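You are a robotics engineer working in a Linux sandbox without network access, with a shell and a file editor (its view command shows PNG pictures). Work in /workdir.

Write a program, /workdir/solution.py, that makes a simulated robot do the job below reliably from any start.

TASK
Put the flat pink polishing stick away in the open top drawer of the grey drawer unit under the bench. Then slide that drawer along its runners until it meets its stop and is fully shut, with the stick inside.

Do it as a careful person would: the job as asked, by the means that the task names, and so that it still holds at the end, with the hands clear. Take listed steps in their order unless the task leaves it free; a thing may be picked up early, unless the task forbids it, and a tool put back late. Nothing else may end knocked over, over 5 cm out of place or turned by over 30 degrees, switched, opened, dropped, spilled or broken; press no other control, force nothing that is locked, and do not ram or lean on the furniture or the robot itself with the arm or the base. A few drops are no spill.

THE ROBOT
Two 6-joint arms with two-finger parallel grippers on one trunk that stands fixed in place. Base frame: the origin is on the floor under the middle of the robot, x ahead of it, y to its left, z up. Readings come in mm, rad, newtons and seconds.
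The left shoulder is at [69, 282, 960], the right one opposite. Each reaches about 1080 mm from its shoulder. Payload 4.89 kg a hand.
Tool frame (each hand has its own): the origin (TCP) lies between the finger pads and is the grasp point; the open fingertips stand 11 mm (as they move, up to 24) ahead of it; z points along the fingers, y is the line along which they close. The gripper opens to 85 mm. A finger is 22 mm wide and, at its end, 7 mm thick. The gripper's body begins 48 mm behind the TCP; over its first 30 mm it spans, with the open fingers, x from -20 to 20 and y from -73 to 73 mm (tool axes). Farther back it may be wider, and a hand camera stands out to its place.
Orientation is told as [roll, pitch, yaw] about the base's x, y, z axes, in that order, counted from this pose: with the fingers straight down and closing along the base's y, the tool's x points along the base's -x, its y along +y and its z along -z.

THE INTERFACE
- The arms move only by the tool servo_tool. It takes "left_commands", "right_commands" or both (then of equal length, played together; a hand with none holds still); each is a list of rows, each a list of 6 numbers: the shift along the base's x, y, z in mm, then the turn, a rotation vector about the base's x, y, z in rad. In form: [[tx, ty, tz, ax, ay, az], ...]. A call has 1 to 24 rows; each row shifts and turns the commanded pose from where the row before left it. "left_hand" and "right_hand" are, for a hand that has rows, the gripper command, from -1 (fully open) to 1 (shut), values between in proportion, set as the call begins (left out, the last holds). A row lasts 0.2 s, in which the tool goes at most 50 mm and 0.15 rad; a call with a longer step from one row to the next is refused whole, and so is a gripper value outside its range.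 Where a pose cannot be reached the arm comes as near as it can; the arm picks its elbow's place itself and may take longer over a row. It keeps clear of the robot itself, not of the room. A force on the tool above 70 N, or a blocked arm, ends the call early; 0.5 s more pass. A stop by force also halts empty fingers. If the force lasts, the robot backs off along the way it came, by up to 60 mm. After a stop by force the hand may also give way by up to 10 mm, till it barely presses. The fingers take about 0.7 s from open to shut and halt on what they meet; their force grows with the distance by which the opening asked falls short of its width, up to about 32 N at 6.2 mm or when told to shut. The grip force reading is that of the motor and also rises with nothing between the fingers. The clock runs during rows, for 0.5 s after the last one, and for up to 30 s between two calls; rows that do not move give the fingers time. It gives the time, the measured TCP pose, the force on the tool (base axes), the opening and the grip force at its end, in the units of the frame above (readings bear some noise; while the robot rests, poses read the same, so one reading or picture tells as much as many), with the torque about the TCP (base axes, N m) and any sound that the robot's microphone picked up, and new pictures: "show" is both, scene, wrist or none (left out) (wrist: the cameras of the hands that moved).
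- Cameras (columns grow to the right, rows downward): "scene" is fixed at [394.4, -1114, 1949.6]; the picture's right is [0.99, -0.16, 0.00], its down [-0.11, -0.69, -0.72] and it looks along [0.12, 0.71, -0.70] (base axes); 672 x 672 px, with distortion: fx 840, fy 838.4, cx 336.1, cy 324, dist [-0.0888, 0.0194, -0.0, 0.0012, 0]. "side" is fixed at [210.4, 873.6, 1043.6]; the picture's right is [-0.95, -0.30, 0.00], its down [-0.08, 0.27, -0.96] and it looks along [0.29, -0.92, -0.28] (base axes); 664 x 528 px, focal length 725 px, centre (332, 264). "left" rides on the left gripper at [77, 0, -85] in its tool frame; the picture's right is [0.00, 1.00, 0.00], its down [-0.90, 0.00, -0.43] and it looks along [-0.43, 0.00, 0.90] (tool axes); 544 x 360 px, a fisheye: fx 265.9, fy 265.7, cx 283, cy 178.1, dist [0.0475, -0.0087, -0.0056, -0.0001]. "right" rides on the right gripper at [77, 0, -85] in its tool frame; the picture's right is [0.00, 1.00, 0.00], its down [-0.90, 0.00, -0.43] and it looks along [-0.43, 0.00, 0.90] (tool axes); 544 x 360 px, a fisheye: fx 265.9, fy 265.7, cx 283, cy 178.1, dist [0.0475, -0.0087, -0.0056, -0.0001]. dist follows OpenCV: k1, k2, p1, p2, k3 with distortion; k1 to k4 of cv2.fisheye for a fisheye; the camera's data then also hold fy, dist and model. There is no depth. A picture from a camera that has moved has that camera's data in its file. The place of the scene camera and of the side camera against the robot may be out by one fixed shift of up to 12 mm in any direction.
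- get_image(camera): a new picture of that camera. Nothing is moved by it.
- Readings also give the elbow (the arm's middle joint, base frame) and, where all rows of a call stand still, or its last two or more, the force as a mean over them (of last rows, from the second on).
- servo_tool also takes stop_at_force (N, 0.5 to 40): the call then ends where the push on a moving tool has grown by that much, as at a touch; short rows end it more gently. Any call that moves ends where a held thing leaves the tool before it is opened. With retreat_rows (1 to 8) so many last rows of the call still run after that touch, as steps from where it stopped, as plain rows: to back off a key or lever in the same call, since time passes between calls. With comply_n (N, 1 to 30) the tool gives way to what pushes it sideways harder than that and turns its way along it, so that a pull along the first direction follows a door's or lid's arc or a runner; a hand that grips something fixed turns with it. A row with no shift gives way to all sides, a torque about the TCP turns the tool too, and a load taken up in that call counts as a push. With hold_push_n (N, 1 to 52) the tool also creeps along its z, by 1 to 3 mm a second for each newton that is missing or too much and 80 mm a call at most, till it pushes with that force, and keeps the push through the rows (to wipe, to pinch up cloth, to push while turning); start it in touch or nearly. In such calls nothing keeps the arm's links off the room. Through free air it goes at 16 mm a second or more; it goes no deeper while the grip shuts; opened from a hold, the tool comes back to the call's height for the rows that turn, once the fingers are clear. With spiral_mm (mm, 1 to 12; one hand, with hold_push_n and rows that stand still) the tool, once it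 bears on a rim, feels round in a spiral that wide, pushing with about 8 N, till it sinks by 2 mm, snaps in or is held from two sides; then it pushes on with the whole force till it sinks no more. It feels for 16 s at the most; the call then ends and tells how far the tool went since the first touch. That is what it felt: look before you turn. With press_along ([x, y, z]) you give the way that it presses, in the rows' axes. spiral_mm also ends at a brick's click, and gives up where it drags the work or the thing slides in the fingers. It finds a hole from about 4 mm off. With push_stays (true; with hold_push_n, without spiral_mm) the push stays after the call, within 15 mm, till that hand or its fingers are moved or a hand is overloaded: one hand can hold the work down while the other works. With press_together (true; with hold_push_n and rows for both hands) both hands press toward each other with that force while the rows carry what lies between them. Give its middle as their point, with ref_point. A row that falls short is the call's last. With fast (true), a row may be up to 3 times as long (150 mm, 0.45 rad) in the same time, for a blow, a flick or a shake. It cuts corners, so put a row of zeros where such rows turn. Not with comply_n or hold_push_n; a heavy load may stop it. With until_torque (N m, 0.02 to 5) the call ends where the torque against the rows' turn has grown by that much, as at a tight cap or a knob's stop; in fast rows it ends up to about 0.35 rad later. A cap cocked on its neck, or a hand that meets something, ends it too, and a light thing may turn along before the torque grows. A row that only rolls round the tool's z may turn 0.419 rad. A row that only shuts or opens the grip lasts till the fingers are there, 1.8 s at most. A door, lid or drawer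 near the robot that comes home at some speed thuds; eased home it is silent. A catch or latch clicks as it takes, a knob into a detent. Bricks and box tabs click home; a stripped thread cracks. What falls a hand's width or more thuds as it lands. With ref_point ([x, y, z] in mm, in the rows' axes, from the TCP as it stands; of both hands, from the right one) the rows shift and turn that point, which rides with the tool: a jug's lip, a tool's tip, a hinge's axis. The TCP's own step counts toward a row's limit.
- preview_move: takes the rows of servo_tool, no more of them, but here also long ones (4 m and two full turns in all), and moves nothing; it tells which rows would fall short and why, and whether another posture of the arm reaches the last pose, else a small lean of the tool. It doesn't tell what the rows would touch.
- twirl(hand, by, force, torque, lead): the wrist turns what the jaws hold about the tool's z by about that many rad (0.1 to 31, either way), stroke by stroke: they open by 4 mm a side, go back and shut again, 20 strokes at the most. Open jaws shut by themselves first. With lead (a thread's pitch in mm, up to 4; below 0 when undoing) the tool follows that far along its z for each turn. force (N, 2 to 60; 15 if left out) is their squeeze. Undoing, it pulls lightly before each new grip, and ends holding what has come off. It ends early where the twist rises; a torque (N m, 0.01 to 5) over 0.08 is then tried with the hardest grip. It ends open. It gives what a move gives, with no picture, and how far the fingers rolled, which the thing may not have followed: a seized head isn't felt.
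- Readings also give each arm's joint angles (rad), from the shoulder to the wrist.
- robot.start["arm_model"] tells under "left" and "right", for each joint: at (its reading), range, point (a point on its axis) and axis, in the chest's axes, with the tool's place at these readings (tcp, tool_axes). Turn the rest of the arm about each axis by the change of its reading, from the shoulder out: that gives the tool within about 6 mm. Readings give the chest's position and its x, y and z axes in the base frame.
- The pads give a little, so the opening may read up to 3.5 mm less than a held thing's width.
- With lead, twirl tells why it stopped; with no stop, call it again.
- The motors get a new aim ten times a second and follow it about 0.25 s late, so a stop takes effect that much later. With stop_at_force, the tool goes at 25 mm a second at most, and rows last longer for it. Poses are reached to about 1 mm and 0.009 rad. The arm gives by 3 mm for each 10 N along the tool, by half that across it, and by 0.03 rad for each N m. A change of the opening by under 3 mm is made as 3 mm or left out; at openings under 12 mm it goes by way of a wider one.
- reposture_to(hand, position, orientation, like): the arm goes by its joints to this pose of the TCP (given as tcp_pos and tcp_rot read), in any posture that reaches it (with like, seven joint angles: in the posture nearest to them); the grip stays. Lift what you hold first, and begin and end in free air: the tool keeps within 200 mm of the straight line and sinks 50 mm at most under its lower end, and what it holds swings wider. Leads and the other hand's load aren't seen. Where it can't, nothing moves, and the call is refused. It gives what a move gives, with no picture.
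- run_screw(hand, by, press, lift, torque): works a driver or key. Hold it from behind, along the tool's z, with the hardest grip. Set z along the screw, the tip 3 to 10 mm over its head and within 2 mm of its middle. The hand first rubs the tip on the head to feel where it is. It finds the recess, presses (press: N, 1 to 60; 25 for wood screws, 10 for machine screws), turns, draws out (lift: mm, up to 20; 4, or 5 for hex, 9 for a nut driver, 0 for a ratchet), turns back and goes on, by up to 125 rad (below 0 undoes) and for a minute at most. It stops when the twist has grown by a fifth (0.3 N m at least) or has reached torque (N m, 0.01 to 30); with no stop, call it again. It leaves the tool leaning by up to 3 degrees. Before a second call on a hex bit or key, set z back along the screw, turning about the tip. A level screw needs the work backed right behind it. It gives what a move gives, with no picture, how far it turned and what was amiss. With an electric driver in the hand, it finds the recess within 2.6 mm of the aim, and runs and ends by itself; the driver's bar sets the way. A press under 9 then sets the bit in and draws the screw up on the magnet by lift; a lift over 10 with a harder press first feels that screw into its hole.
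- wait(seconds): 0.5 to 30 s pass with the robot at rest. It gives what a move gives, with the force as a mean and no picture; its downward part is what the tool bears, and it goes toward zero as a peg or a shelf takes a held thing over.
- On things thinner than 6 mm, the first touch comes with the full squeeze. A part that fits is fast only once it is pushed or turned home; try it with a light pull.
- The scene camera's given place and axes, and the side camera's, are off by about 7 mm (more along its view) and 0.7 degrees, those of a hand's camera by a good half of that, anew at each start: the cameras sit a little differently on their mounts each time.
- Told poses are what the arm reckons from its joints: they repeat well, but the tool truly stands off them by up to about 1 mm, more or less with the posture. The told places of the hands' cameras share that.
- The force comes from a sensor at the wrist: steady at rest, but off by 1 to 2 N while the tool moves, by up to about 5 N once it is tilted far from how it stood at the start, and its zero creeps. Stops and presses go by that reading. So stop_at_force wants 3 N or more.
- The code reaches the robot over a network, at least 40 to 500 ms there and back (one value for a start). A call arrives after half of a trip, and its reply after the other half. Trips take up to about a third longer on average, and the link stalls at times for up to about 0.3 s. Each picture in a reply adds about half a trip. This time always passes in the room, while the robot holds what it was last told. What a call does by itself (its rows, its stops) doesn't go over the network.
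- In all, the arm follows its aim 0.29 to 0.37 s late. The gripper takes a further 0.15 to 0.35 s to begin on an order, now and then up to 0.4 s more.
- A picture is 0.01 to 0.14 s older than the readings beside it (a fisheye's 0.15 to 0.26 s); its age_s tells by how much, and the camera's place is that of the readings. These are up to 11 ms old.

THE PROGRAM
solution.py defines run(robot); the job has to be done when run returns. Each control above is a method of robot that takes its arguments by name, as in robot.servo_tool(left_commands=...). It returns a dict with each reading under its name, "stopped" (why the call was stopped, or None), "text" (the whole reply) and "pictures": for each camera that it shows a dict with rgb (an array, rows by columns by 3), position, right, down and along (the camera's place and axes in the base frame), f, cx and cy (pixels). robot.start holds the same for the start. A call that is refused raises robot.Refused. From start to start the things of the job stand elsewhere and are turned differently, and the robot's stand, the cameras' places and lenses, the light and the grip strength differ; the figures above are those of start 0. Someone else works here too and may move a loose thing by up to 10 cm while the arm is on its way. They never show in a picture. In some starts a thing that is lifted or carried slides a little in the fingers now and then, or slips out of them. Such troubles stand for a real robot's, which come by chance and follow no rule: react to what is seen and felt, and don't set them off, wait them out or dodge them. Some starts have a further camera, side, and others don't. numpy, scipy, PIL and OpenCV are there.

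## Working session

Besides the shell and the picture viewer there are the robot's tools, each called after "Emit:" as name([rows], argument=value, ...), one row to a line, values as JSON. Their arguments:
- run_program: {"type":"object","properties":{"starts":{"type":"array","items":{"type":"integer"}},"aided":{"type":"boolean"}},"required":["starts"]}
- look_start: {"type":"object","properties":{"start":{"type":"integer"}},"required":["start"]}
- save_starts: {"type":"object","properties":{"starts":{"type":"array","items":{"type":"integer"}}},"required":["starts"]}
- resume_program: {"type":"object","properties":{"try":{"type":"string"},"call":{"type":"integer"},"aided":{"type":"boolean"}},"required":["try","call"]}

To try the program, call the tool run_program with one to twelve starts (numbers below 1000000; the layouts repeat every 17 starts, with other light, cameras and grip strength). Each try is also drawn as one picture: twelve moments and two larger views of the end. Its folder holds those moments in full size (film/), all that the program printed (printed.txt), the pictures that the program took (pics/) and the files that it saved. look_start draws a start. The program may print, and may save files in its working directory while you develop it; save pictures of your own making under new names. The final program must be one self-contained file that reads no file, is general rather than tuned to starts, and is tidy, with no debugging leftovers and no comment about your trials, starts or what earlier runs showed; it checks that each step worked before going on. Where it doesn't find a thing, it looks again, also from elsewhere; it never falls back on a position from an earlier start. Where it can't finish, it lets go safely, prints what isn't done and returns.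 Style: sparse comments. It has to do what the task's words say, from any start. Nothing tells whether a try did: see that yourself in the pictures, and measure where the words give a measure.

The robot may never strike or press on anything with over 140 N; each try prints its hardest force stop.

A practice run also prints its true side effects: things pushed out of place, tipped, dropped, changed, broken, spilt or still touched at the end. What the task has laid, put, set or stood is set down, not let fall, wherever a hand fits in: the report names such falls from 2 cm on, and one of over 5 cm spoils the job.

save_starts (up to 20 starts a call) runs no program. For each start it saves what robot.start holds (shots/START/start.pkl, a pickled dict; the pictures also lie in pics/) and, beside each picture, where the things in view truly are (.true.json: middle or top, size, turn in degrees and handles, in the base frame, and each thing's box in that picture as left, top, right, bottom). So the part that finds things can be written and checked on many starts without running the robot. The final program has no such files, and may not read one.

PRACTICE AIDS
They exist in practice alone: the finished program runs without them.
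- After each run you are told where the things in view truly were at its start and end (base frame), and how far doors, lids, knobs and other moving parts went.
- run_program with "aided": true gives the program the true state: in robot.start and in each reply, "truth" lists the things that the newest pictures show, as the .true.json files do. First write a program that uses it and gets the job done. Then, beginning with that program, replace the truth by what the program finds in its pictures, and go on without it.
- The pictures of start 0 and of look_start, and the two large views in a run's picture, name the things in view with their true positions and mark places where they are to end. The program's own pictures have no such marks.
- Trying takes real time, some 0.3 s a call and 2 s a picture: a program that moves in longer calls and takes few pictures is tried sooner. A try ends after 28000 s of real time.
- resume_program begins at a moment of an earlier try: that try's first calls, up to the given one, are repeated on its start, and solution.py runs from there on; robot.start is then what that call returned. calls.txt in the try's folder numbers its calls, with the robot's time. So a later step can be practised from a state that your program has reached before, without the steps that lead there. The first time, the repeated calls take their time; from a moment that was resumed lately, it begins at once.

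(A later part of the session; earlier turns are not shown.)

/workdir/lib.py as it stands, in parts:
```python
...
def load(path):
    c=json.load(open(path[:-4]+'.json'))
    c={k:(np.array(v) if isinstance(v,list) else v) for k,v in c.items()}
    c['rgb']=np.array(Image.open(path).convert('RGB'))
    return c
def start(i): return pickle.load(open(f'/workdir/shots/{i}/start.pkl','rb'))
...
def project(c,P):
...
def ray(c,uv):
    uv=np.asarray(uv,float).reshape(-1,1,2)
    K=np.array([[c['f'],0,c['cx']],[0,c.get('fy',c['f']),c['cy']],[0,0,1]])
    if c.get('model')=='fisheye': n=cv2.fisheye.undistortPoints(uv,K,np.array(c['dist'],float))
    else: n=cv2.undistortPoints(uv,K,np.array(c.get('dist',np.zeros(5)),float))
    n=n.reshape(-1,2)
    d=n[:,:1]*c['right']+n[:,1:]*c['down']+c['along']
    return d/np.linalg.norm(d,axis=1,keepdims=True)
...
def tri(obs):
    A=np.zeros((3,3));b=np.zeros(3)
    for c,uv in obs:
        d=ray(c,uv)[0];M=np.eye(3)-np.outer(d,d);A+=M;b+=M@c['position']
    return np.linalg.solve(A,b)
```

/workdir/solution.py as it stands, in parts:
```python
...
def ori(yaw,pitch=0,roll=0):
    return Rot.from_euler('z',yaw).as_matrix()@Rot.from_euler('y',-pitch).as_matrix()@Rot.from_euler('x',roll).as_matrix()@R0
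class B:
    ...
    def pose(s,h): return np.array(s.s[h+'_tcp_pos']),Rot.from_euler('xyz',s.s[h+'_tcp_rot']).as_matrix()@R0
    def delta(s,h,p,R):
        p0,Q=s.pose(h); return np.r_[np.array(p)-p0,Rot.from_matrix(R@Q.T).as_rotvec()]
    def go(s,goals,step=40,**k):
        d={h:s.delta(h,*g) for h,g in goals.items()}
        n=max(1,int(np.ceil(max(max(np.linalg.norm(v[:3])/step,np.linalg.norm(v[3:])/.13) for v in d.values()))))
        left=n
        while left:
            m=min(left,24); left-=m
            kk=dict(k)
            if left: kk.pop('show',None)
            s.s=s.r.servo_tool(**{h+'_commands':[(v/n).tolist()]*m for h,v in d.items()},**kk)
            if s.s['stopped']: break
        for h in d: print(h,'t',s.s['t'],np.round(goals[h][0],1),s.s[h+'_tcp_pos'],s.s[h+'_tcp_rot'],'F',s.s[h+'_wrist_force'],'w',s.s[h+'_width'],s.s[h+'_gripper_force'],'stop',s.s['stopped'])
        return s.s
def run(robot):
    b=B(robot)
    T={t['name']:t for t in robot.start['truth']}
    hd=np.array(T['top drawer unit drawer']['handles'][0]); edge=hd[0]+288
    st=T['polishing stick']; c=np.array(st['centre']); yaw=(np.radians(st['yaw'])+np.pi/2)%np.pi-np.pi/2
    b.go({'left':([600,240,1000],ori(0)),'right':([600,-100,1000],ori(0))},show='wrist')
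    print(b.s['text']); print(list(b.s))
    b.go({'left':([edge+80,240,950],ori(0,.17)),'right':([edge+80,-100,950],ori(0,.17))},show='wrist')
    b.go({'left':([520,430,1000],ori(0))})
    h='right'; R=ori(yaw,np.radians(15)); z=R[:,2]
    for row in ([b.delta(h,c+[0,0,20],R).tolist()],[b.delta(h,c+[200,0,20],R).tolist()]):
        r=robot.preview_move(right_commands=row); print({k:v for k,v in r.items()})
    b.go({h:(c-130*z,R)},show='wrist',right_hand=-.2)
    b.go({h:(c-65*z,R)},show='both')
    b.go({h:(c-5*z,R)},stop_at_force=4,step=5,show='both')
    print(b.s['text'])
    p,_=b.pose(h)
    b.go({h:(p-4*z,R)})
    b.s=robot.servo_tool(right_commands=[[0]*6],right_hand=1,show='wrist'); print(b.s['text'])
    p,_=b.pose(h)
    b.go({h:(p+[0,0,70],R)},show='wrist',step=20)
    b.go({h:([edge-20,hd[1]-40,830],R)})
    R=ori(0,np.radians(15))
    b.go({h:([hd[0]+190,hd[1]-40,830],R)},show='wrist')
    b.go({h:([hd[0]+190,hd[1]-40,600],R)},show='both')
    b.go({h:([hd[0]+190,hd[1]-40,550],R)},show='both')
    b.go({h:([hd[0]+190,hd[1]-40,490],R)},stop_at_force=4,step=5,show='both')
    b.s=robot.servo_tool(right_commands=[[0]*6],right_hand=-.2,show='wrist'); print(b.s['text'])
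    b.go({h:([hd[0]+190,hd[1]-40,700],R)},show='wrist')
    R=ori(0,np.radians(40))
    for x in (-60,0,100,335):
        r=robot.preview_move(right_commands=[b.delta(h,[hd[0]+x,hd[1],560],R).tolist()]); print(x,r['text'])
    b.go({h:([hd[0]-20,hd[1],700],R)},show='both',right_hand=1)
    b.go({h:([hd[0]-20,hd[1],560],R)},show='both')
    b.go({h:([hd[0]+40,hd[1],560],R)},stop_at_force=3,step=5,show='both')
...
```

Emit:
run_program(starts=[0], aided=true)

```text
start 0: the program ran to its end; ended at 77 s after 45 calls; force stops 0; side effects: none; picture: runs/002_start0/film.png
truly, at the start (base frame, mm): polishing stick middle [911.0, -82.0, 756.0], turned -149.0 degrees; top drawer unit drawer inside top [713.0, 90.0, 490.0], turned -90.0 degrees; top drawer unit drawer middle [653.0, 90.0, 503.0], slid to 300.0 (shut 0.0, open 455.0); sample box middle [835.0, 270.0, 784.0], turned -90.0 degrees; press ram middle [980.0, -200.0, 919.0], slid to -0.0 (shut 0.0, open 42.0); kitchen scale tare button middle [974.0, 205.0, 769.0], slid to -0.0 (shut 0.0, open 2.0)
truly, at the end (base frame, mm): polishing stick middle [610.0, 51.0, 496.0], turned 180.0 degrees; top drawer unit drawer inside top [713.0, 90.0, 490.0], turned -90.0 degrees; top drawer unit drawer middle [653.0, 90.0, 503.0], slid to 300.0 (shut 0.0, open 455.0); sample box middle [835.0, 270.0, 784.0], turned -90.0 degrees; middle drawer unit drawer middle [949.0, 90.0, 348.0], slid to 0.0 (shut 0.0, open 455.0); kitchen scale tare button middle [974.0, 205.0, 769.0], slid to -0.0 (shut 0.0, open 2.0); ink pad middle [1014.0, 30.0, 757.0], turned -90.0 degrees
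truly, parts that move: top drawer unit drawer slides from 0 (shut) to 455 (open) mm: 300 at the start, 300 to 300 on the way, 300 at the end; press ram slides from 0 (shut) to 42 (open) mm: -0 at the start, -0 to -0 on the way, -0 at the end; kitchen scale tare button slides from 0 (shut) to 2 (open) mm: -0 at the start, -0 to -0 on the way, -0 at the end; press lever turns from 0 (shut) to 105 (open) degrees: -0 at the start, -0 to -0 on the way, -0 at the end; ink pad lid turns from 0 (shut) to 180 (open) degrees: 180 at the start, 180 to 180 on the way, 180 at the end; middle drawer unit drawer slides from 0 (shut) to 455 (open) mm: 0 at the start, 0 to 0 on the way, 0 at the end
, 960.1]
chest axes: [[1.0, 0.0, 0.0], [0.0, 1.0, 0.0], [0.0, 0.0, 1.0]]
right t 29.3 [602.  50. 700.] [601.0, 49.9, 699.7] [-0.002, -0.258, 0.005] F [0.1, 0.4, -0.4] w 50.9 0.1 stop None
-60 right hand would fall short: row 1 (row 1: the arm would meet the robot's body; short by 69.0 mm and 0.105 rad; no clear posture reaches the last pose from here; it does with the tool turned by [-0.279, 0.367, -0.244] rad about the base axes)
0 every row is in reach
100 every row is in reach
335 every row is in reach
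right t 31.6 [392.  90. 700.] [402.4, 88.2, 699.8] [0.0, -0.679, 0.0] F [0.3, 0.4, 0.0] w 0.0 25.9 stop None
right t 32.6 [392.  90. 560.] [402.6, 88.2, 699.6] [0.0, -0.677, 0.002] F [0.8, 0.4, -0.2] w 0.0 26.0 stop None
right t 34.6 [452.  90. 560.] [403.0, 88.2, 698.6] [0.0, -0.677, 0.002] F [0.5, 0.5, 0.0] w 0.0 25.0 stop None
right t 36.5 [448.  90. 560.] [403.0, 88.2, 698.6] [0.0, -0.677, 0.002] F [0.9, 0.5, -0.3] w 0.0 26.1 stop None
right t 38.4 [448.  90. 560.] [403.0, 88.2, 698.6] [0.0, -0.677, 0.002] F [0.5, 0.3, -0.3] w 0.0 26.1 stop None
right t 40.2 [448.  90. 560.] [403.0, 88.2, 698.6] [0.0, -0.677, 0.002] F [0.8, 0.2, -0.1] w 0.0 25.3 stop None
right t 42.1 [448.  90. 560.] [403.0, 88.2, 698.6] [0.0, -0.677, 0.002] F [0.6, 0.4, -0.2] w 0.0 25.9 stop None
right t 43.9 [448.  90. 560.] [403.0, 88.2, 698.6] [0.0, -0.677, 0.002] F [0.5, 0.2, -0.4] w 0.0 25.0 stop None
right t 45.8 [448.  90. 560.] [403.0, 88.3, 698.6] [0.0, -0.677, 0.002] F [0.8, 0.4, -0.1] w 0.0 26.0 stop None
right t 74.9 [747.  90. 560.] [749.5, 88.6, 561.6] [0.004, -0.701, 0.0] F [-1.9, 1.2, 0.3] w 0.0 25.4 stop None
t: 74.9
left_tcp_pos: [519.7, 430.3, 1000.5]
left_tcp_rot: [-0.002, -0.002, -0.002]
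left_wrist_force: [0.4, 0.2, 0.2]
left_ft_torque: [-0.02, 0.06, 0.0]
left_width: 85.1
left_gripper_force: 0.0
left_joint angles: [-0.319, -0.063, 0.0, 2.004, 1.943, 1.569, -0.321]
left_elbow: [36.8, 405.1, 1383.9]
right_tcp_pos: [749.5, 88.6, 561.6]
right_tcp_rot: [0.004, -0.701, 0.0]
right_wrist_force: [-1.9, 1.2, 0.3]
right_ft_torque: [-0.12, -0.01, 0.01]
right_width: 0.0
right_gripper_force: 25.4
right_joint angles: [0.578, 1.447, 0.0, 1.096, 3.159, 1.929, 0.463]
right_elbow: [408.9, -183.9, 1012.9]
right joints allow a turn about the tool's z of: [2.443, -3.491]
chest position: [0.0, 0.1, 960.1]
chest axes: [[1.0, 0.0, 0.0], [0.0, 1.0, 0.0], [0.0, 0.0, 1.0]]
right t 76.6 [629.5  88.6 581.6] [631.0, 87.7, 582.6] [0.003, -0.701, -0.004] F [0.7, 0.5, -0.1] w 85.1 0.0 stop None
```

```bash
cd /workdir/runs/002_start0; ls . pics film | tr '\n' ' '; head -c 7000 printed.txt | grep -v "^left_\|^chest"; cat calls.txt | cut -c1-150 | head -12
```

```text
.: calls.txt film film.png pics printed.txt solution.py  film: 00_0s.png 01_9s.png 02_19s.png 03_22s.png 04_26s.png 05_33s.png 06_40s.png 07_51s.png 08_62s.png 09_68s.png 10_75s.png 11_77s.png  pics: 000_left.json 000_left.png 000_right.json 000_right.png 000_scene.json 000_scene.png 000_side.json 000_side.png 001_left.json 001_left.png 001_right.json 001_right.png 002_left.json 002_left.png 002_right.json 002_right.png 007_right.json 007_right.png 008_right.json 008_right.png 008_scene.json 008_scene.png 009_right.json 009_right.png 009_scene.json 009_scene.png 011_right.json 011_right.png 012_right.json 012_right.png 015_right.json 015_right.png 016_right.json 016_right.png 016_scene.json 016_scene.png 017_right.json 017_right.png 017_scene.json 017_scene.png 018_right.json 018_right.png 018_scene.json 018_scene.png 019_right.json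 019_right.png 020_right.json 020_right.png 025_right.json 025_right.png 025_scene.json 025_scene.png 026_right.json 026_right.png 026_scene.json 026_scene.png 028_right.json 028_right.png 028_scene.json 028_scene.png 053_right.json 053_right.png 053_scene.json 053_scene.png 054_right.json 054_right.png 054_scene.json 054_scene.png left t 1.3 [ 600  240 1000] [599.5, 240.0, 1000.2] [0.002, 0.0, 0.0] F [0.3, 1.0, -0.4] w 85.1 0.0 stop None
right t 1.3 [ 600 -100 1000] [599.9, -99.4, 999.7] [-0.003, 0.001, -0.002] F [0.0, -0.2, 0.6] w 85.1 0.1 stop None
t: 1.3
right_tcp_pos: [599.9, -99.4, 999.7]
right_tcp_rot: [-0.003, 0.001, -0.002]
right_wrist_force: [0.0, -0.2, 0.6]
right_ft_torque: [0.05, -0.02, 0.0]
right_width: 85.1
right_gripper_force: 0.1
right_joint angles: [0.321, 0.337, 0.0, 1.541, 1.876, 1.574, 0.323]
right_elbow: [191.0, -368.9, 1361.0]
left joints allow a turn about the tool's z of: [3.142, -2.967]
right joints allow a turn about the tool's z of: [2.618, -3.316]
['stopped', 'text', 't', 'left_tcp_pos', 'left_tcp_rot', 'left_wrist_force', 'left_ft_torque', 'left_width', 'left_gripper_force', 'left_joint angles', 'left_elbow', 'right_tcp_pos', 'right_tcp_rot', 'right_wrist_force', 'right_ft_torque', 'right_width', 'right_gripper_force', 'right_joint angles', 'right_elbow', "left joints allow a turn about the tool's z of", "right joints allow a turn about the tool's z of", 'chest position', 'chest axes', 'truth', 'pictures']
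left t 3.1 [780. 240. 950.] [780.9, 240.2, 950.0] [0.001, -0.169, 0.0] F [-0.1, 0.6, -0.5] w 85.1 0.0 stop None
right t 3.1 [ 780. -100.  950.] [779.9, -100.3, 950.0] [-0.002, -0.169, 0.005] F [-0.1, -0.5, -0.3] w 85.1 0.0 stop None
left t 5.9 [ 520  430 1000] [519.3, 430.4, 1000.4] [-0.002, -0.003, -0.002] F [1.2, -0.2, 0.2] w 85.1 0.1 stop None
{'stopped': None, 'text': 'every row is in reach', 'every row is in reach': '', 'truth': [{'name': 'polishing stick', 'centre': [911.0, -82.0, 756.0], 'size': [126.0, 26.0, 12.0], 'yaw': -149.0, 'tilt': 0, 'foot_top_z': [750.0, 762.0]}, {'name': 'top drawer unit drawer inside', 'top': [713.0, 90.0, 490.0], 'size': [331.0, 466.0], 'yaw': -90.0}, {'name': 'top drawer unit drawer', 'centre': [653.0, 90.0, 503.0], 'handles': [[412.0, 90.0, 516.0]], 'moves': 'slides', 'axis': [-1.0, 0.0, 0.0], 'now': 300.0, 'shut_open': [0.0, 455.0]}, {'name': 'press ram', 'centre': [980.0, -200.0, 919.0], 'moves': 'slides', 'axis': [0.0, 0.0, -1.0], 'now': -0.0, 'shut_open': [0.0, 42.0]}, {'name': 'press lever', 'centre': [1043.0, -247.0, 987.0], 'moves': 'turns', 'axis': [0.0, -1.0, 0.0], 'pivot': [1014.0, -230.0, 905.0], 'now': -0.0, 'shut_open': [0.0, 105.0]}, {'name': 'ink pad', 'centre': [1014.0, 30.0, 757.0], 'size': [110.0, 72.0, 14.0], 'yaw': -90.0, 'tilt': 0, 'foot_top_z': [750.0, 764.0]}, {'name': 'ink pad lid', 'centre': [1087.0, 30.0, 752.0], 'moves': 'turns', 'axis': [0.0, 1.0, 0.0], 'pivot': [1050.0, 30.0, 759.0], 'now': 180.0, 'shut_open': [0.0, 180.0]}, {'name': 'kitchen scale tare button', 'centre': [974.0, 205.0, 769.0], 'handles': [[974.0, 205.0, 771.0]], 'moves': 'slides', 'axis': [0.0, 0.0, -1.0], 'now': -0.0, 'shut_open': [0.0, 2.0]}, {'name': 'sample box', 'centre': [835.0, 270.0, 784.0], 'size': [170.0, 98.0, 68.0], 'yaw': -90.0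, 'tilt': 0, 'foot_top_z': [750.0, 818.0]}, {'name': 'creased face half', 'centre': [867.0, -501.0, 780.0], 'size': [34.0, 40.0, 17.0], 'yaw': 110.0, 'tilt': 0, 'foot_top_z': [772.0, 788.0]}, {'name': 'leaf sprig', 'centre': [889.0, -493.0, 771.0], 'size': [40.0, 28.0, 6.0], 'yaw': 110.0, 'tilt': 0, 'foot_top_z': [768.0, 774.0]}], 'pictures': {}}
{'stopped': None, 'text': 'right hand would fall short: row 1 (row 1: joint 3 at its end (1 is at the shoulder); short by 153.0 mm and 0.227 rad; no clear posture reaches the last pose from here)', 'right hand would fall short': 'row 1 (row 1: joint 3 at its end (1 is at the shoulder); short by 153.0 mm and 0.227 rad; no clear posture reaches the last pose from here)', 'truth': [{'name': 'polishing stick', 'centre': [911.0, -82.0, 756.0], 'size': [126.0, 26.0, 12.0], 'yaw': -149.0, 'tilt': 0, 'foot_top_z': [750.0, 762.0]}, {'name': 'top drawer unit drawer inside', 'top': [713.0, 90.0, 490.0], 'size': [331.0, 466.0], 'yaw': -90.0}, {'name': 'top drawer unit drawer', 'centre': [653.0, 90.0, 503.0], 'handles': [[412.0, 90.0, 516.0]], 'moves': 'slides', 'axis': [-1.0, 0.0, 0.0], 'now': 300.0, 'shut_open': [0.0, 455.0]}, {'name': 'press ram', 'centre': [980.0, -200.0, 919.0], 'moves': 'slides', 'axis': [0.0, 0.0, -1.0], 'now': -0.0, 'shut_open': [0.0, 42.0]}, {'name': 'press lever', 'centre': [1043.0, -247.0, 987.0], 'moves': 'turns', 'axis': [0.0, -1.0, 0.0], 'pivot': [1014.0, -230.0, 905.0], 'now': -0.0, 'shut_open': [0.0, 105.0]}, {'name': 'ink pad', 'centre': [1014.0, 30.0, 757.0], 'size': [110.0, 72.0, 14.0], 'yaw': -90.0, 'tilt': 0, 'foot_top_z': [750.0, 764.0]}, {'name': 'ink pad lid', 'centre': [1087.0, 30.0, 752.0], 'moves': 'turns', 'axis': [0.0, 1.0, 0.0], 'pivot': [1050.0, 30.0, 759.0], 'now': 180.0, 'shut_open': [0.0, 180.0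]}, {'name': 'kitchen scale tare button', 'centre': [974.0, 205.0, 769.0], 'handles': [[974.0, 205.0, 771.0]], 'moves': 'slides', 'axis': [0.0, 0.0, -1.0], 'now': -0.0, 'shut_open': [0.0, 2.0]}, {'name': 'sample box', 'centre': [835.0, 270.0, 784.0], 'size': [170.0, 98.0, 68.0], 'yaw': -90.0, 'tilt': 0, 'foot_top_z': [750.0, 818.0]}, {'name': 'creased face half', 'centre': [867.0, -501.0, 780.0], 'size': [34.0, 40.0, 17.0], 'yaw': 110.0, 'tilt': 0, 'foot_top_z': [772.0, 788.0]}, {'name': 'leaf sprig', 'centre': [889.0, -493.0, 771.0], 'size': [40.0, 28.0, 6.0], 'yaw': 110.0, 'tilt': 0, 'foot_top_z': [768.0, 774.0]}], 'pictures': {}}
right t 7.8 [882.2 -99.3 881.6] [882.3, -99.7, 881.9] [0.001, -0.257, 0.543] F [0.1, 0.9, 0.1] w 51.2 0.0 stop None
right t 8.9 [896.6 -90.7 818.8] [896.4, -90.5, 818.6] [0.002, -0.269, 0.541] F [-0.3, 0.4, 0.3] w 51.2 0.0 stop None
right t 12.0 [909.9 -82.7 760.8] [907.6, -84.1, 772.4] [-0.004, -0.262, 0.543] F [0.2, 0.4, 1.7] w 51.2 0.1 stop stopped in row 12 (right hand): the force on the tool changed by as much as was asked; the commanded pose now lies on the row's line, as far along as the tool got
t: 12.0
right_tcp_pos: [907.6, -84.1, 772.4]
right_tcp_rot: [-0.004, -0.262, 0.543]
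right_wrist_force: [0.2, 0.4, 1.7]
right_ft_torque: [-0.04, -0.04, -0.03]
right_width: 51.2
right_gripper_force: 0.1
right_joint angles: [0.208, 1.129, 0.0, 0.862, 2.239, 1.489, -0.325]
right_elbow: [435.0, -334.1, 1142.1]
right joints allow a turn about the tool's z of: [3.316, -2.618]
1 1.3 s servo_tool
2 3.1 s servo_tool
3 5.9 s servo_tool
4 6.0 s preview_move
5 6.0 s preview_move
6 7.8 s servo_tool
7 8.9 s servo_tool
8 12.0 s servo_tool
9 13.0 s servo_tool
10 14.8 s servo_tool
11 16.4 s servo_tool
12 18.6 s servo_tool
```

View /workdir/runs/002_start0/film.png

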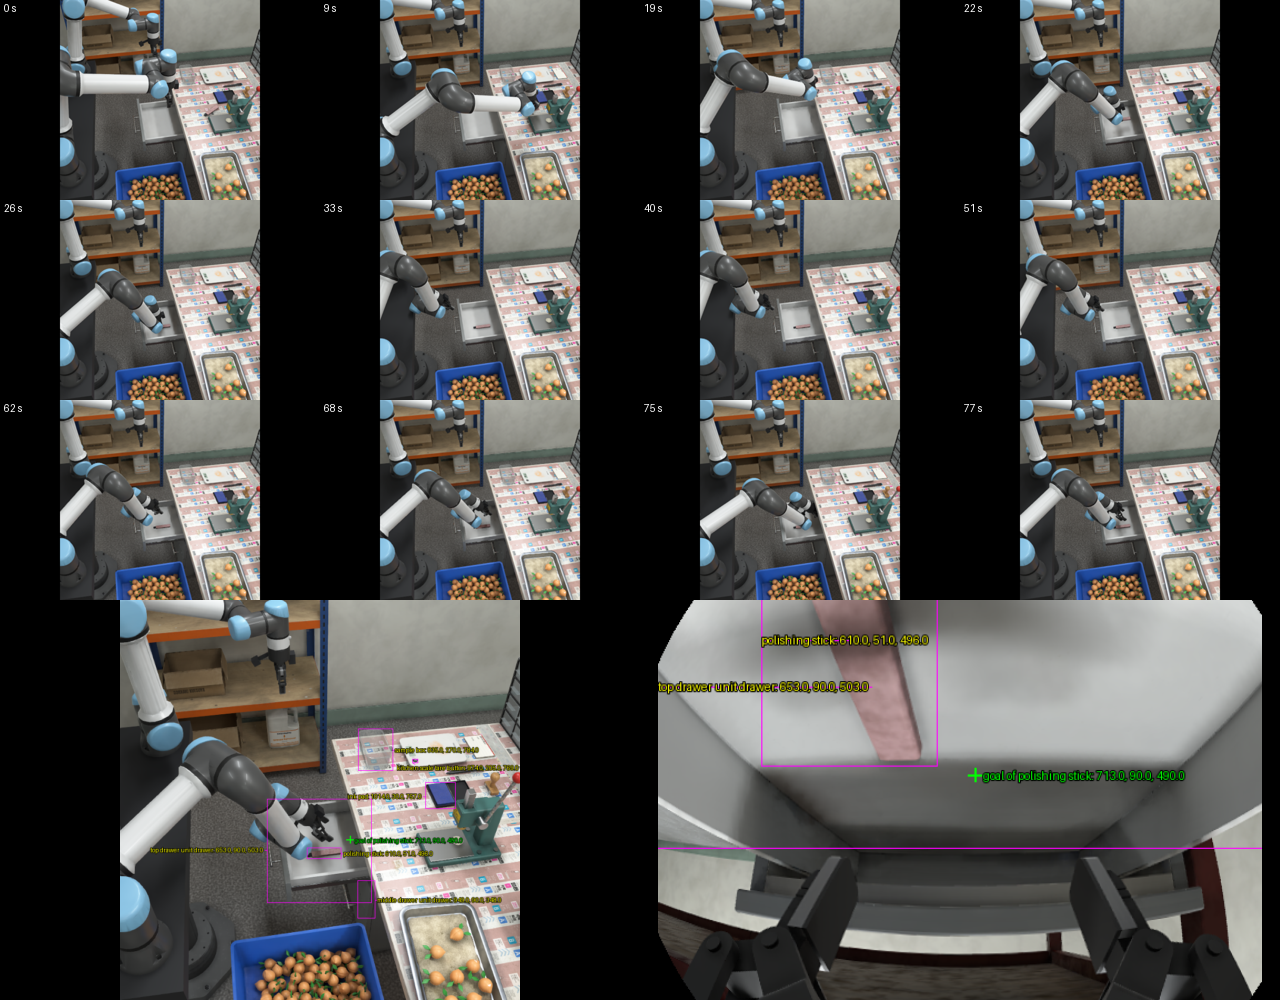

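```bash
cd /workdir/runs/002_start0; grep "^right t\|^right_width\|^right_grip" printed.txt | cut -c1-170| sed -n 8,30p; cd /workdir; cat > mont.py <<'E'
import sys
from PIL import Image, ImageDraw
def mont(files,out='/workdir/pics/t.png',cols=3,size=None,label=None):
    ims=[Image.open(f).convert('RGB') if isinstance(f,str) else Image.fromarray(f).convert('RGB') for f in files]
    if size: ims=[i.resize(size) for i in ims]
    w=max(i.width for i in ims);h=max(i.height for i in ims)
    W=Image.new('RGB',(w*cols,h*((len(ims)+cols-1)//cols)))
    for j,i in enumerate(ims):
        l=label[j] if label else (files[j].split('/')[-1] if isinstance(files[j],str) else '')
        ImageDraw.Draw(i).text((3,3),str(l),fill=(255,255,0))
        W.paste(i,(w*(j%cols),h*(j//cols)))
    W.save(out)
if __name__=='__main__': mont(sys.argv[2:],cols=int(sys.argv[1]))
E
cd runs/002_start0/pics; python3 /workdir/mont.py 3 001_left.png 001_right.png 002_left.png 002_right.png 007_right.png 008_right.png 009_right.png 012_right.png 015_right.png 016_right.png 019_right.png 020_right.png
```

```text
right_width: 51.2
right_gripper_force: 0.1
right t 13.0 [906.7 -84.6 776.3] [906.4, -84.1, 776.0] [0.0, -0.257, 0.534] F [-0.2, 0.1, 0.0] w 51.2 0.1 stop None
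right_width: 24.8
right_gripper_force: 31.8
right t 16.4 [906.5 -84.4 846. ] [906.5, -84.5, 846.2] [0.002, -0.265, 0.543] F [-0.1, 0.2, -0.2] w 24.8 31.9 stop None
right t 18.6 [680.  50. 830.] [679.7, 49.9, 830.4] [-0.002, -0.264, 0.543] F [0.0, -0.4, -0.1] w 24.8 31.8 stop None
right t 20.3 [602.  50. 830.] [601.9, 49.7, 829.7] [-0.002, -0.263, -0.002] F [0.2, 0.2, -0.3] w 24.8 31.9 stop None
right t 22.3 [602.  50. 600.] [601.7, 49.8, 600.0] [-0.002, -0.263, -0.002] F [0.1, -0.2, 0.4] w 24.8 31.7 stop None
right t 23.5 [602.  50. 550.] [602.1, 49.9, 549.7] [0.005, -0.262, 0.005] F [0.0, 0.3, -0.2] w 24.8 32.2 stop None
right t 26.0 [602.  50. 490.] [602.4, 49.8, 517.5] [0.003, -0.263, -0.005] F [0.1, 0.1, 0.3] w 24.8 31.7 stop stopped in row 9 (right hand): the force on the tool changed
right_width: 50.9
right_gripper_force: 0.0
right t 29.3 [602.  50. 700.] [601.0, 49.9, 699.7] [-0.002, -0.258, 0.005] F [0.1, 0.4, -0.4] w 50.9 0.1 stop None
right t 31.6 [392.  90. 700.] [402.4, 88.2, 699.8] [0.0, -0.679, 0.0] F [0.3, 0.4, 0.0] w 0.0 25.9 stop None
right t 32.6 [392.  90. 560.] [402.6, 88.2, 699.6] [0.0, -0.677, 0.002] F [0.8, 0.4, -0.2] w 0.0 26.0 stop None
right t 34.6 [452.  90. 560.] [403.0, 88.2, 698.6] [0.0, -0.677, 0.002] F [0.5, 0.5, 0.0] w 0.0 25.0 stop None
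right t 36.5 [448.  90. 560.] [403.0, 88.2, 698.6] [0.0, -0.677, 0.002] F [0.9, 0.5, -0.3] w 0.0 26.1 stop None
right t 38.4 [448.  90. 560.] [403.0, 88.2, 698.6] [0.0, -0.677, 0.002] F [0.5, 0.3, -0.3] w 0.0 26.1 stop None
right t 40.2 [448.  90. 560.] [403.0, 88.2, 698.6] [0.0, -0.677, 0.002] F [0.8, 0.2, -0.1] w 0.0 25.3 stop None
right t 42.1 [448.  90. 560.] [403.0, 88.2, 698.6] [0.0, -0.677, 0.002] F [0.6, 0.4, -0.2] w 0.0 25.9 stop None
right t 43.9 [448.  90. 560.] [403.0, 88.2, 698.6] [0.0, -0.677, 0.002] F [0.5, 0.2, -0.4] w 0.0 25.0 stop None
right t 45.8 [448.  90. 560.] [403.0, 88.3, 698.6] [0.0, -0.677, 0.002] F [0.8, 0.4, -0.1] w 0.0 26.0 stop None
```

View /workdir/pics/t.png

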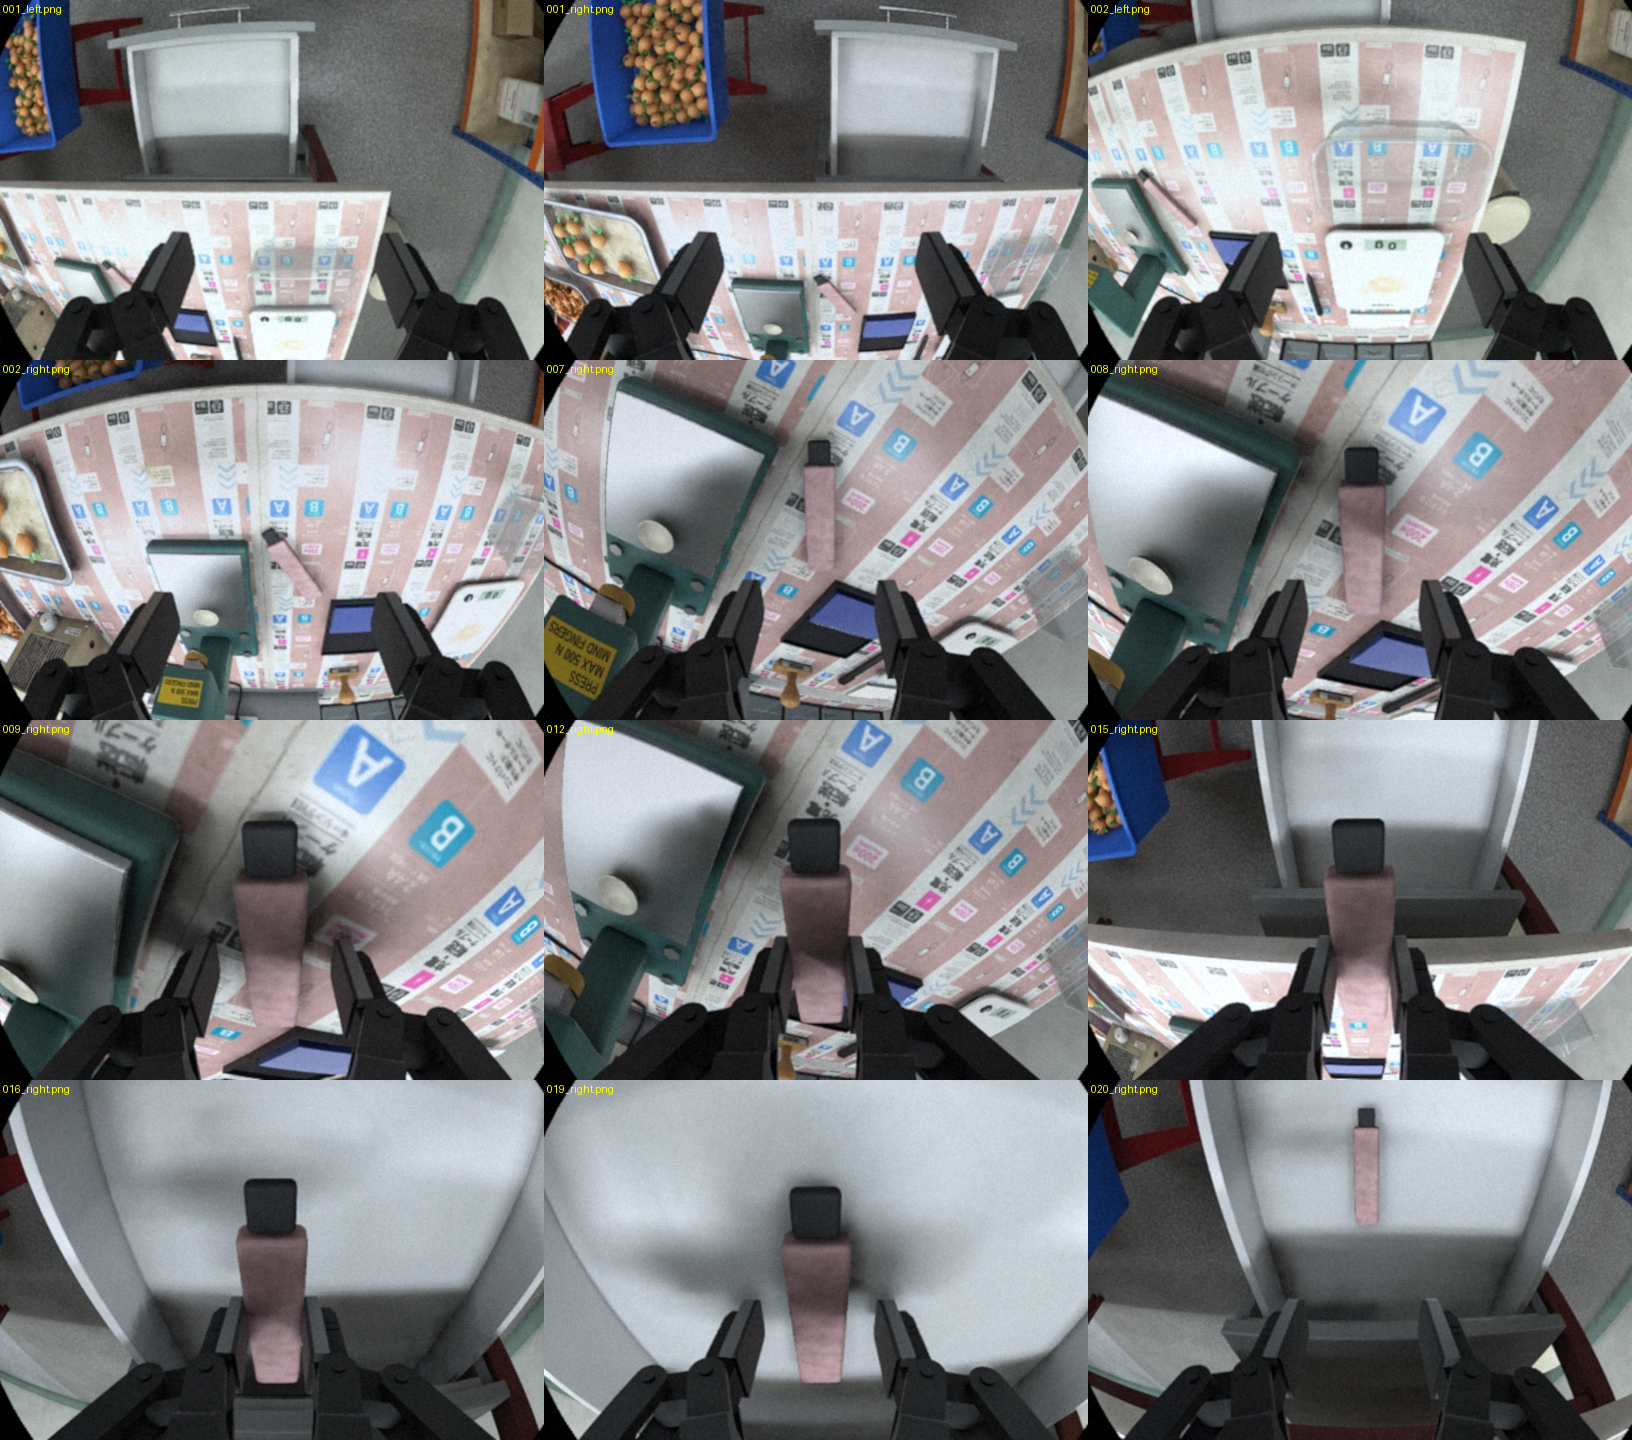

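```bash
cd /workdir; python3 -c "
from lib import *
from mont import mont
R='runs/002_start0/pics/'
def draw(c,lines,sc=2):
    im=cv2.resize(c['rgb'],None,fx=sc,fy=sc,interpolation=cv2.INTER_CUBIC)
    for a,b,col in lines:
        P=np.linspace(a,b,40); uv=(project(c,P)+.5)*sc-.5
        for u in uv: cv2.circle(im,tuple(int(round(x)) for x in u),0,col,-1)
    return im
def rect(x0,x1,y0,y1,z,col): 
    p=[(x0,y0,z),(x1,y0,z),(x1,y1,z),(x0,y1,z)]; return [(p[i],p[(i+1)%4],col) for i in range(4)]
L=rect(447,465,-110,290,568,(255,0,0))+rect(480,746,-75.5,255.5,490,(0,255,0))+rect(465,746,-90,270,545,(0,0,255))+[((412,10,516),(412,170,516),(255,255,0))]+rect(747,900,-110,290,590,(255,0,255))+[((700,-300,750),(700,400,750),(0,255,255))]
ims=[draw(load(R+f),L)[:480,sl] for f,sl in [('001_left.png',slice(150,750)),('001_right.png',slice(450,1050))]]
ims.append(draw(load(R+'020_right.png'),L)[:600,150:1050])
ims.append(draw(load(R+'025_right.png'),L)[:600,100:1000])
mont(ims,cols=2)
"
```

```text
(no output)
```

View /workdir/pics/t.png

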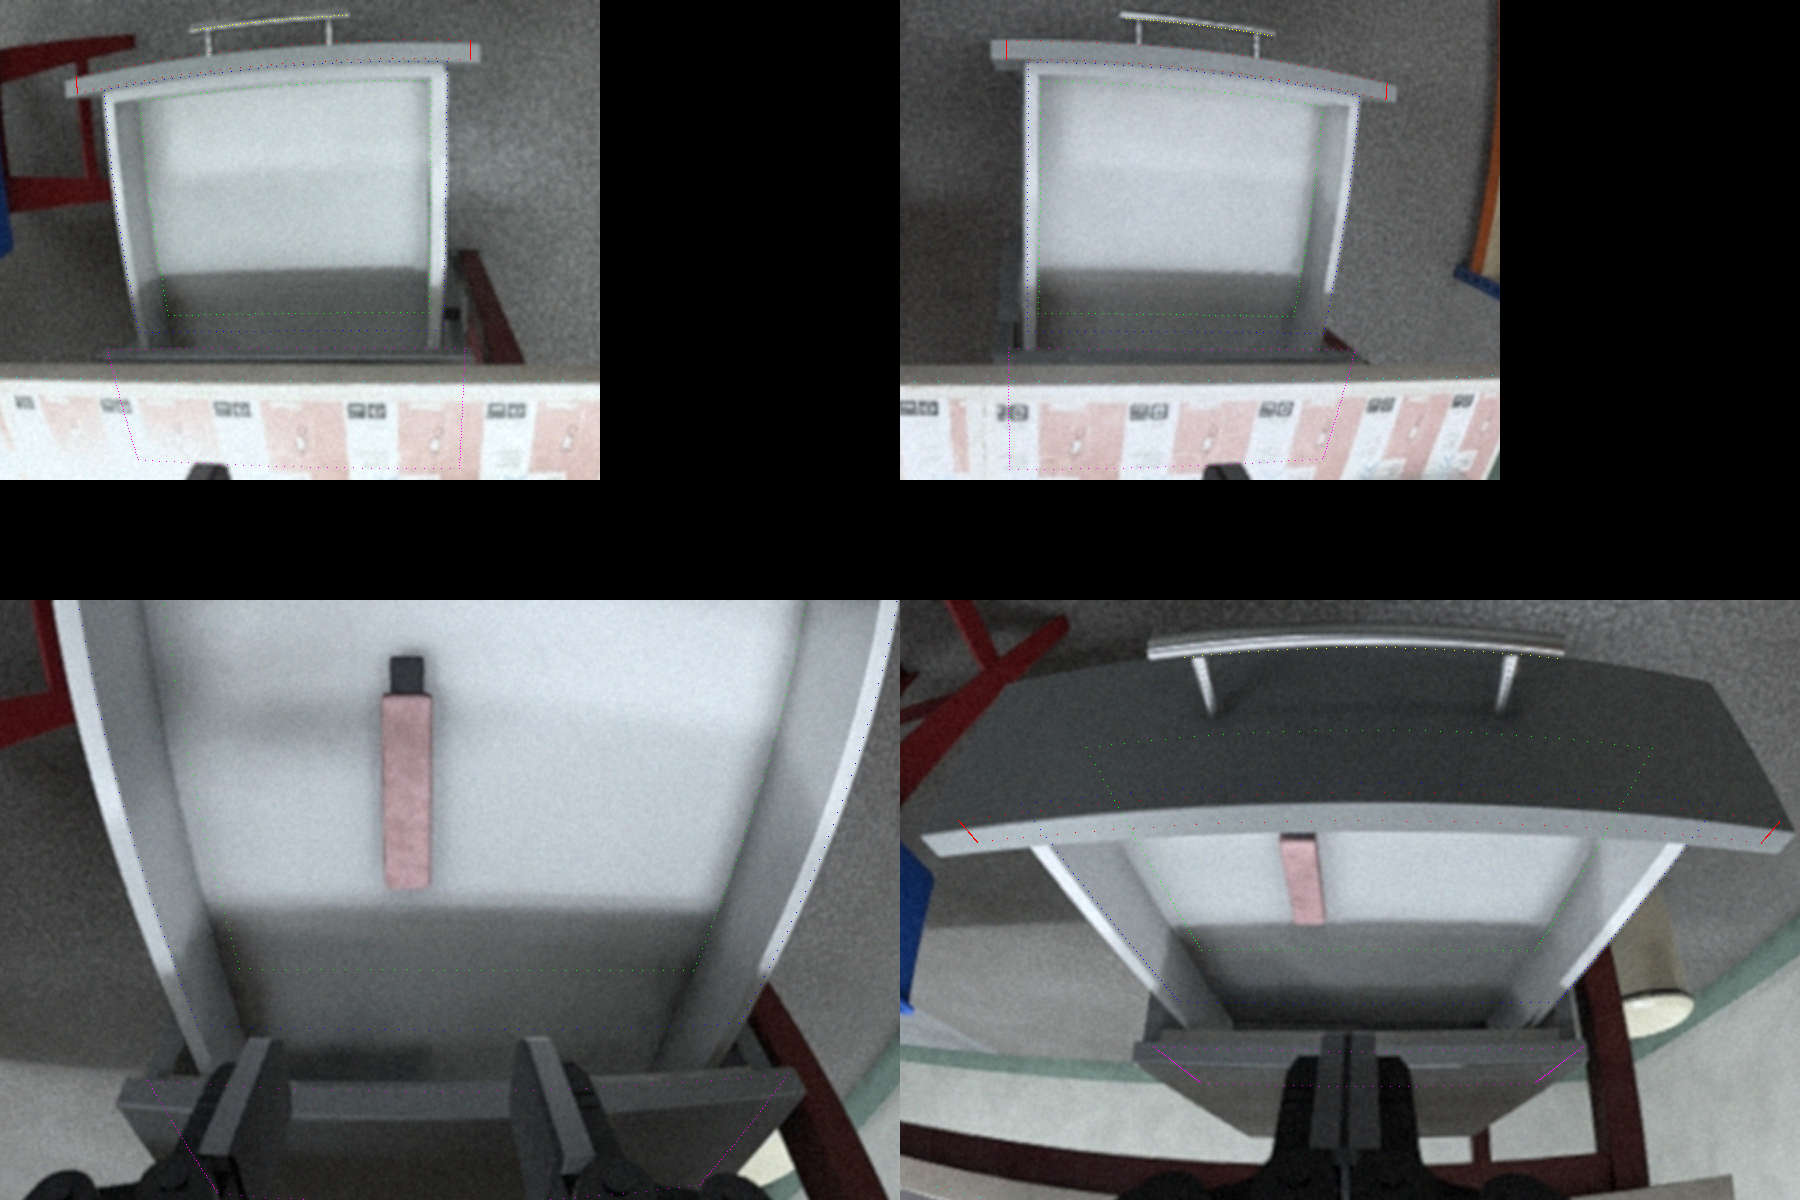

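```bash
cd /workdir; python3 -c "
from lib import *
from mont import mont
np.set_printoptions(precision=1,suppress=True)
R='runs/002_start0/pics/'
a=load(R+'001_right.png');b=load(R+'025_right.png');c=load(R+'020_right.png');l=load(R+'001_left.png')
print('panel top',tri([(a,(270.5,20)),(b,(61,117.5))]),tri([(a,(473,43)),(b,(497.5,116.5))]))
for uv in((101.5,42.5),(456,41.5)):
    d=ray(b,uv)[0]; print('bottom',b['position']+d*(445-b['position'][0])/d[0])
print('unit top low',tri([(c,((126+150)/2,(1078-600)/2)),(b,((1135-800)/2,(1043-600)/2))]),tri([(c,((790+150)/2,(1070-600)/2)),(b,((1585-800)/2,(1040-600)/2))]))
print('unit top hi',tri([(c,((117+150)/2,(1105-600)/2)),(b,((1135-800)/2,(1058-600)/2))]),tri([(c,((803+150)/2,(1093-600)/2)),(b,((1587-800)/2,(1055-600)/2))]))
# gripper outline in planes through the TCP
ims=[]
def plane(c,o,u,v,r,s=.4):
    U,V=np.meshgrid(np.arange(r[0],r[1],s),np.arange(r[3],r[2],-s))
    uv=project(c,o+U[...,None]*u+V[...,None]*v).astype(np.float32)
    im=cv2.remap(c['rgb'],uv[...,0],uv[...,1],cv2.INTER_CUBIC); im=(255*(im/255.)**.6).astype(np.uint8)
    for x in range(-140,r[1],20):
        for y in range(-20,r[3],20):
            cv2.circle(im,(int((x-r[0])/s),int((r[3]-y)/s)),2 if x and y else 3,(255,0,0) if x and y else (0,255,0),-1)
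    return im
s=start(3); ims.append(plane(s['pictures']['scene'],np.array(s['right_tcp_pos']),np.array([1,0,0]),np.array([0,0,1]),(-140,100,-40,200)))
s=start(0); ims.append(plane(s['pictures']['side'],np.array(s['left_tcp_pos']),np.array([1,0,0]),np.array([0,0,1]),(-140,100,-40,200)))
s=start(12); ims.append(plane(s['pictures']['scene'],np.array(s['right_tcp_pos']),np.array([0,1,0]),np.array([0,0,1]),(-120,120,-40,200)))
mont(ims,cols=3)
"
```

```text
panel top [ 445.7 -125.1  577.7] [448.7 300.4 572.9]
bottom [ 445.  -133.2  458.9]
bottom [445.  295.4 460.8]
unit top low [ 754.  -131.   585.6] [751.1 296.4 584.2]
unit top hi [ 765.6 -135.9  598.2] [753.6 298.7 600.2]
```

View /workdir/pics/t.png

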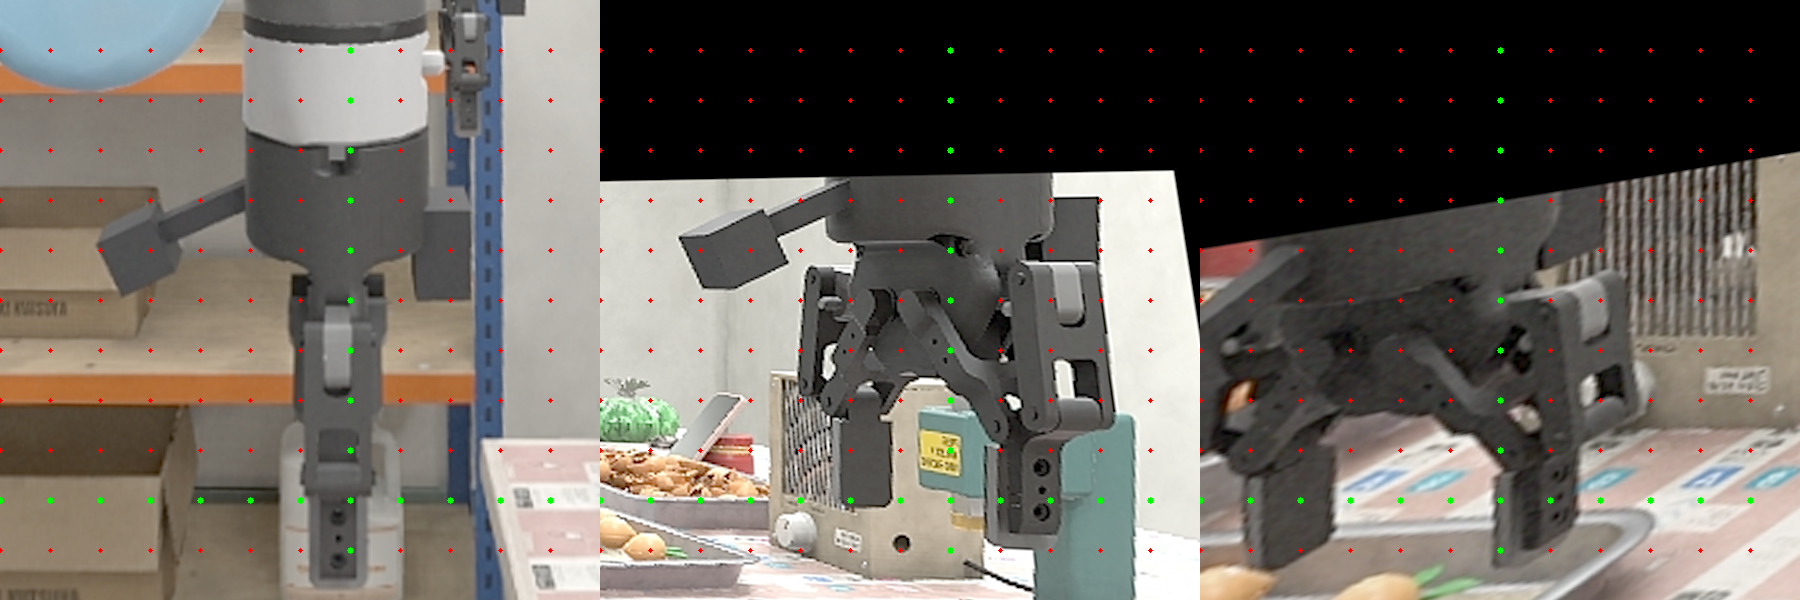

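```bash
cd /workdir; cp solution.py explore1.py; python3 - <<'E'
s=open('explore1.py').read()
s=s[:s.index('def run(robot)')].replace("        for h in d: print(h,'t'","        for h in d:\n          if np.linalg.norm(s.pose(h)[0]-goals[h][0])>4: print(h,'t'")
s+='''
def run(robot):
    import json
    b=B(robot)
    T={t['name']:t for t in robot.start['truth']}
    hd=np.array(T['top drawer unit drawer']['handles'][0]); edge=hd[0]+288; y=hd[1]
    log=[]
    def note():
        for t in b.s.get('truth',[]):
            if t['name']=='polishing stick': T[t['name']]=t
        log.append(T.get('polishing stick'))
    b.go({'left':([560,240,1020],ori(0)),'right':([560,-60,1020],ori(0))},show='wrist'); note()
    for dx,dy in((30,-60),(110,0),(30,60)):
        b.go({'left':([edge+dx,y+90+dy,960],ori(0,.2)),'right':([edge+dx,y-190+dy,960],ori(0,.2))},show='wrist'); note()
    st=T['polishing stick']; c=np.array(st['centre']); yaw=(np.radians(st['yaw'])+np.pi/2)%np.pi-np.pi/2
    h='left' if c[1]>40 else 'right'; o='left' if h=='right' else 'right'
    b.go({o:([520,430 if o=='left' else -430,1000],ori(0))})
    R=ori(yaw,np.radians(25 if np.hypot(c[0]-60,abs(c[1])-420)>900 else 12)); z=R[:,2]
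    b.go({h:(c-150*z,R)},show='wrist',**{h+'_hand':0.}); note()
    b.go({h:(c-90*z,R)},show='wrist'); note()
    json.dump({'stick':log,'handle':hd.tolist(),'hand':h},open('log.json','w'))
    out=[]
    for p in (5,10,15,20,25):
        R=ori(0,np.radians(p))
        r=robot.preview_move(**{h+'_commands':[b.delta(h,[hd[0]+150,y,800],R).tolist(),[-170,0,-100,0,0,0],[0,0,-135,0,0,0]]}); out.append((p,r['stopped'] or ('ok' if 'every row' in r['text'] else 'no')))
    print(h,hd,out,[l['centre'] for l in log if l][::5])
'''
open('solution.py','w').write(s)
E
```

```text
(no output)
```

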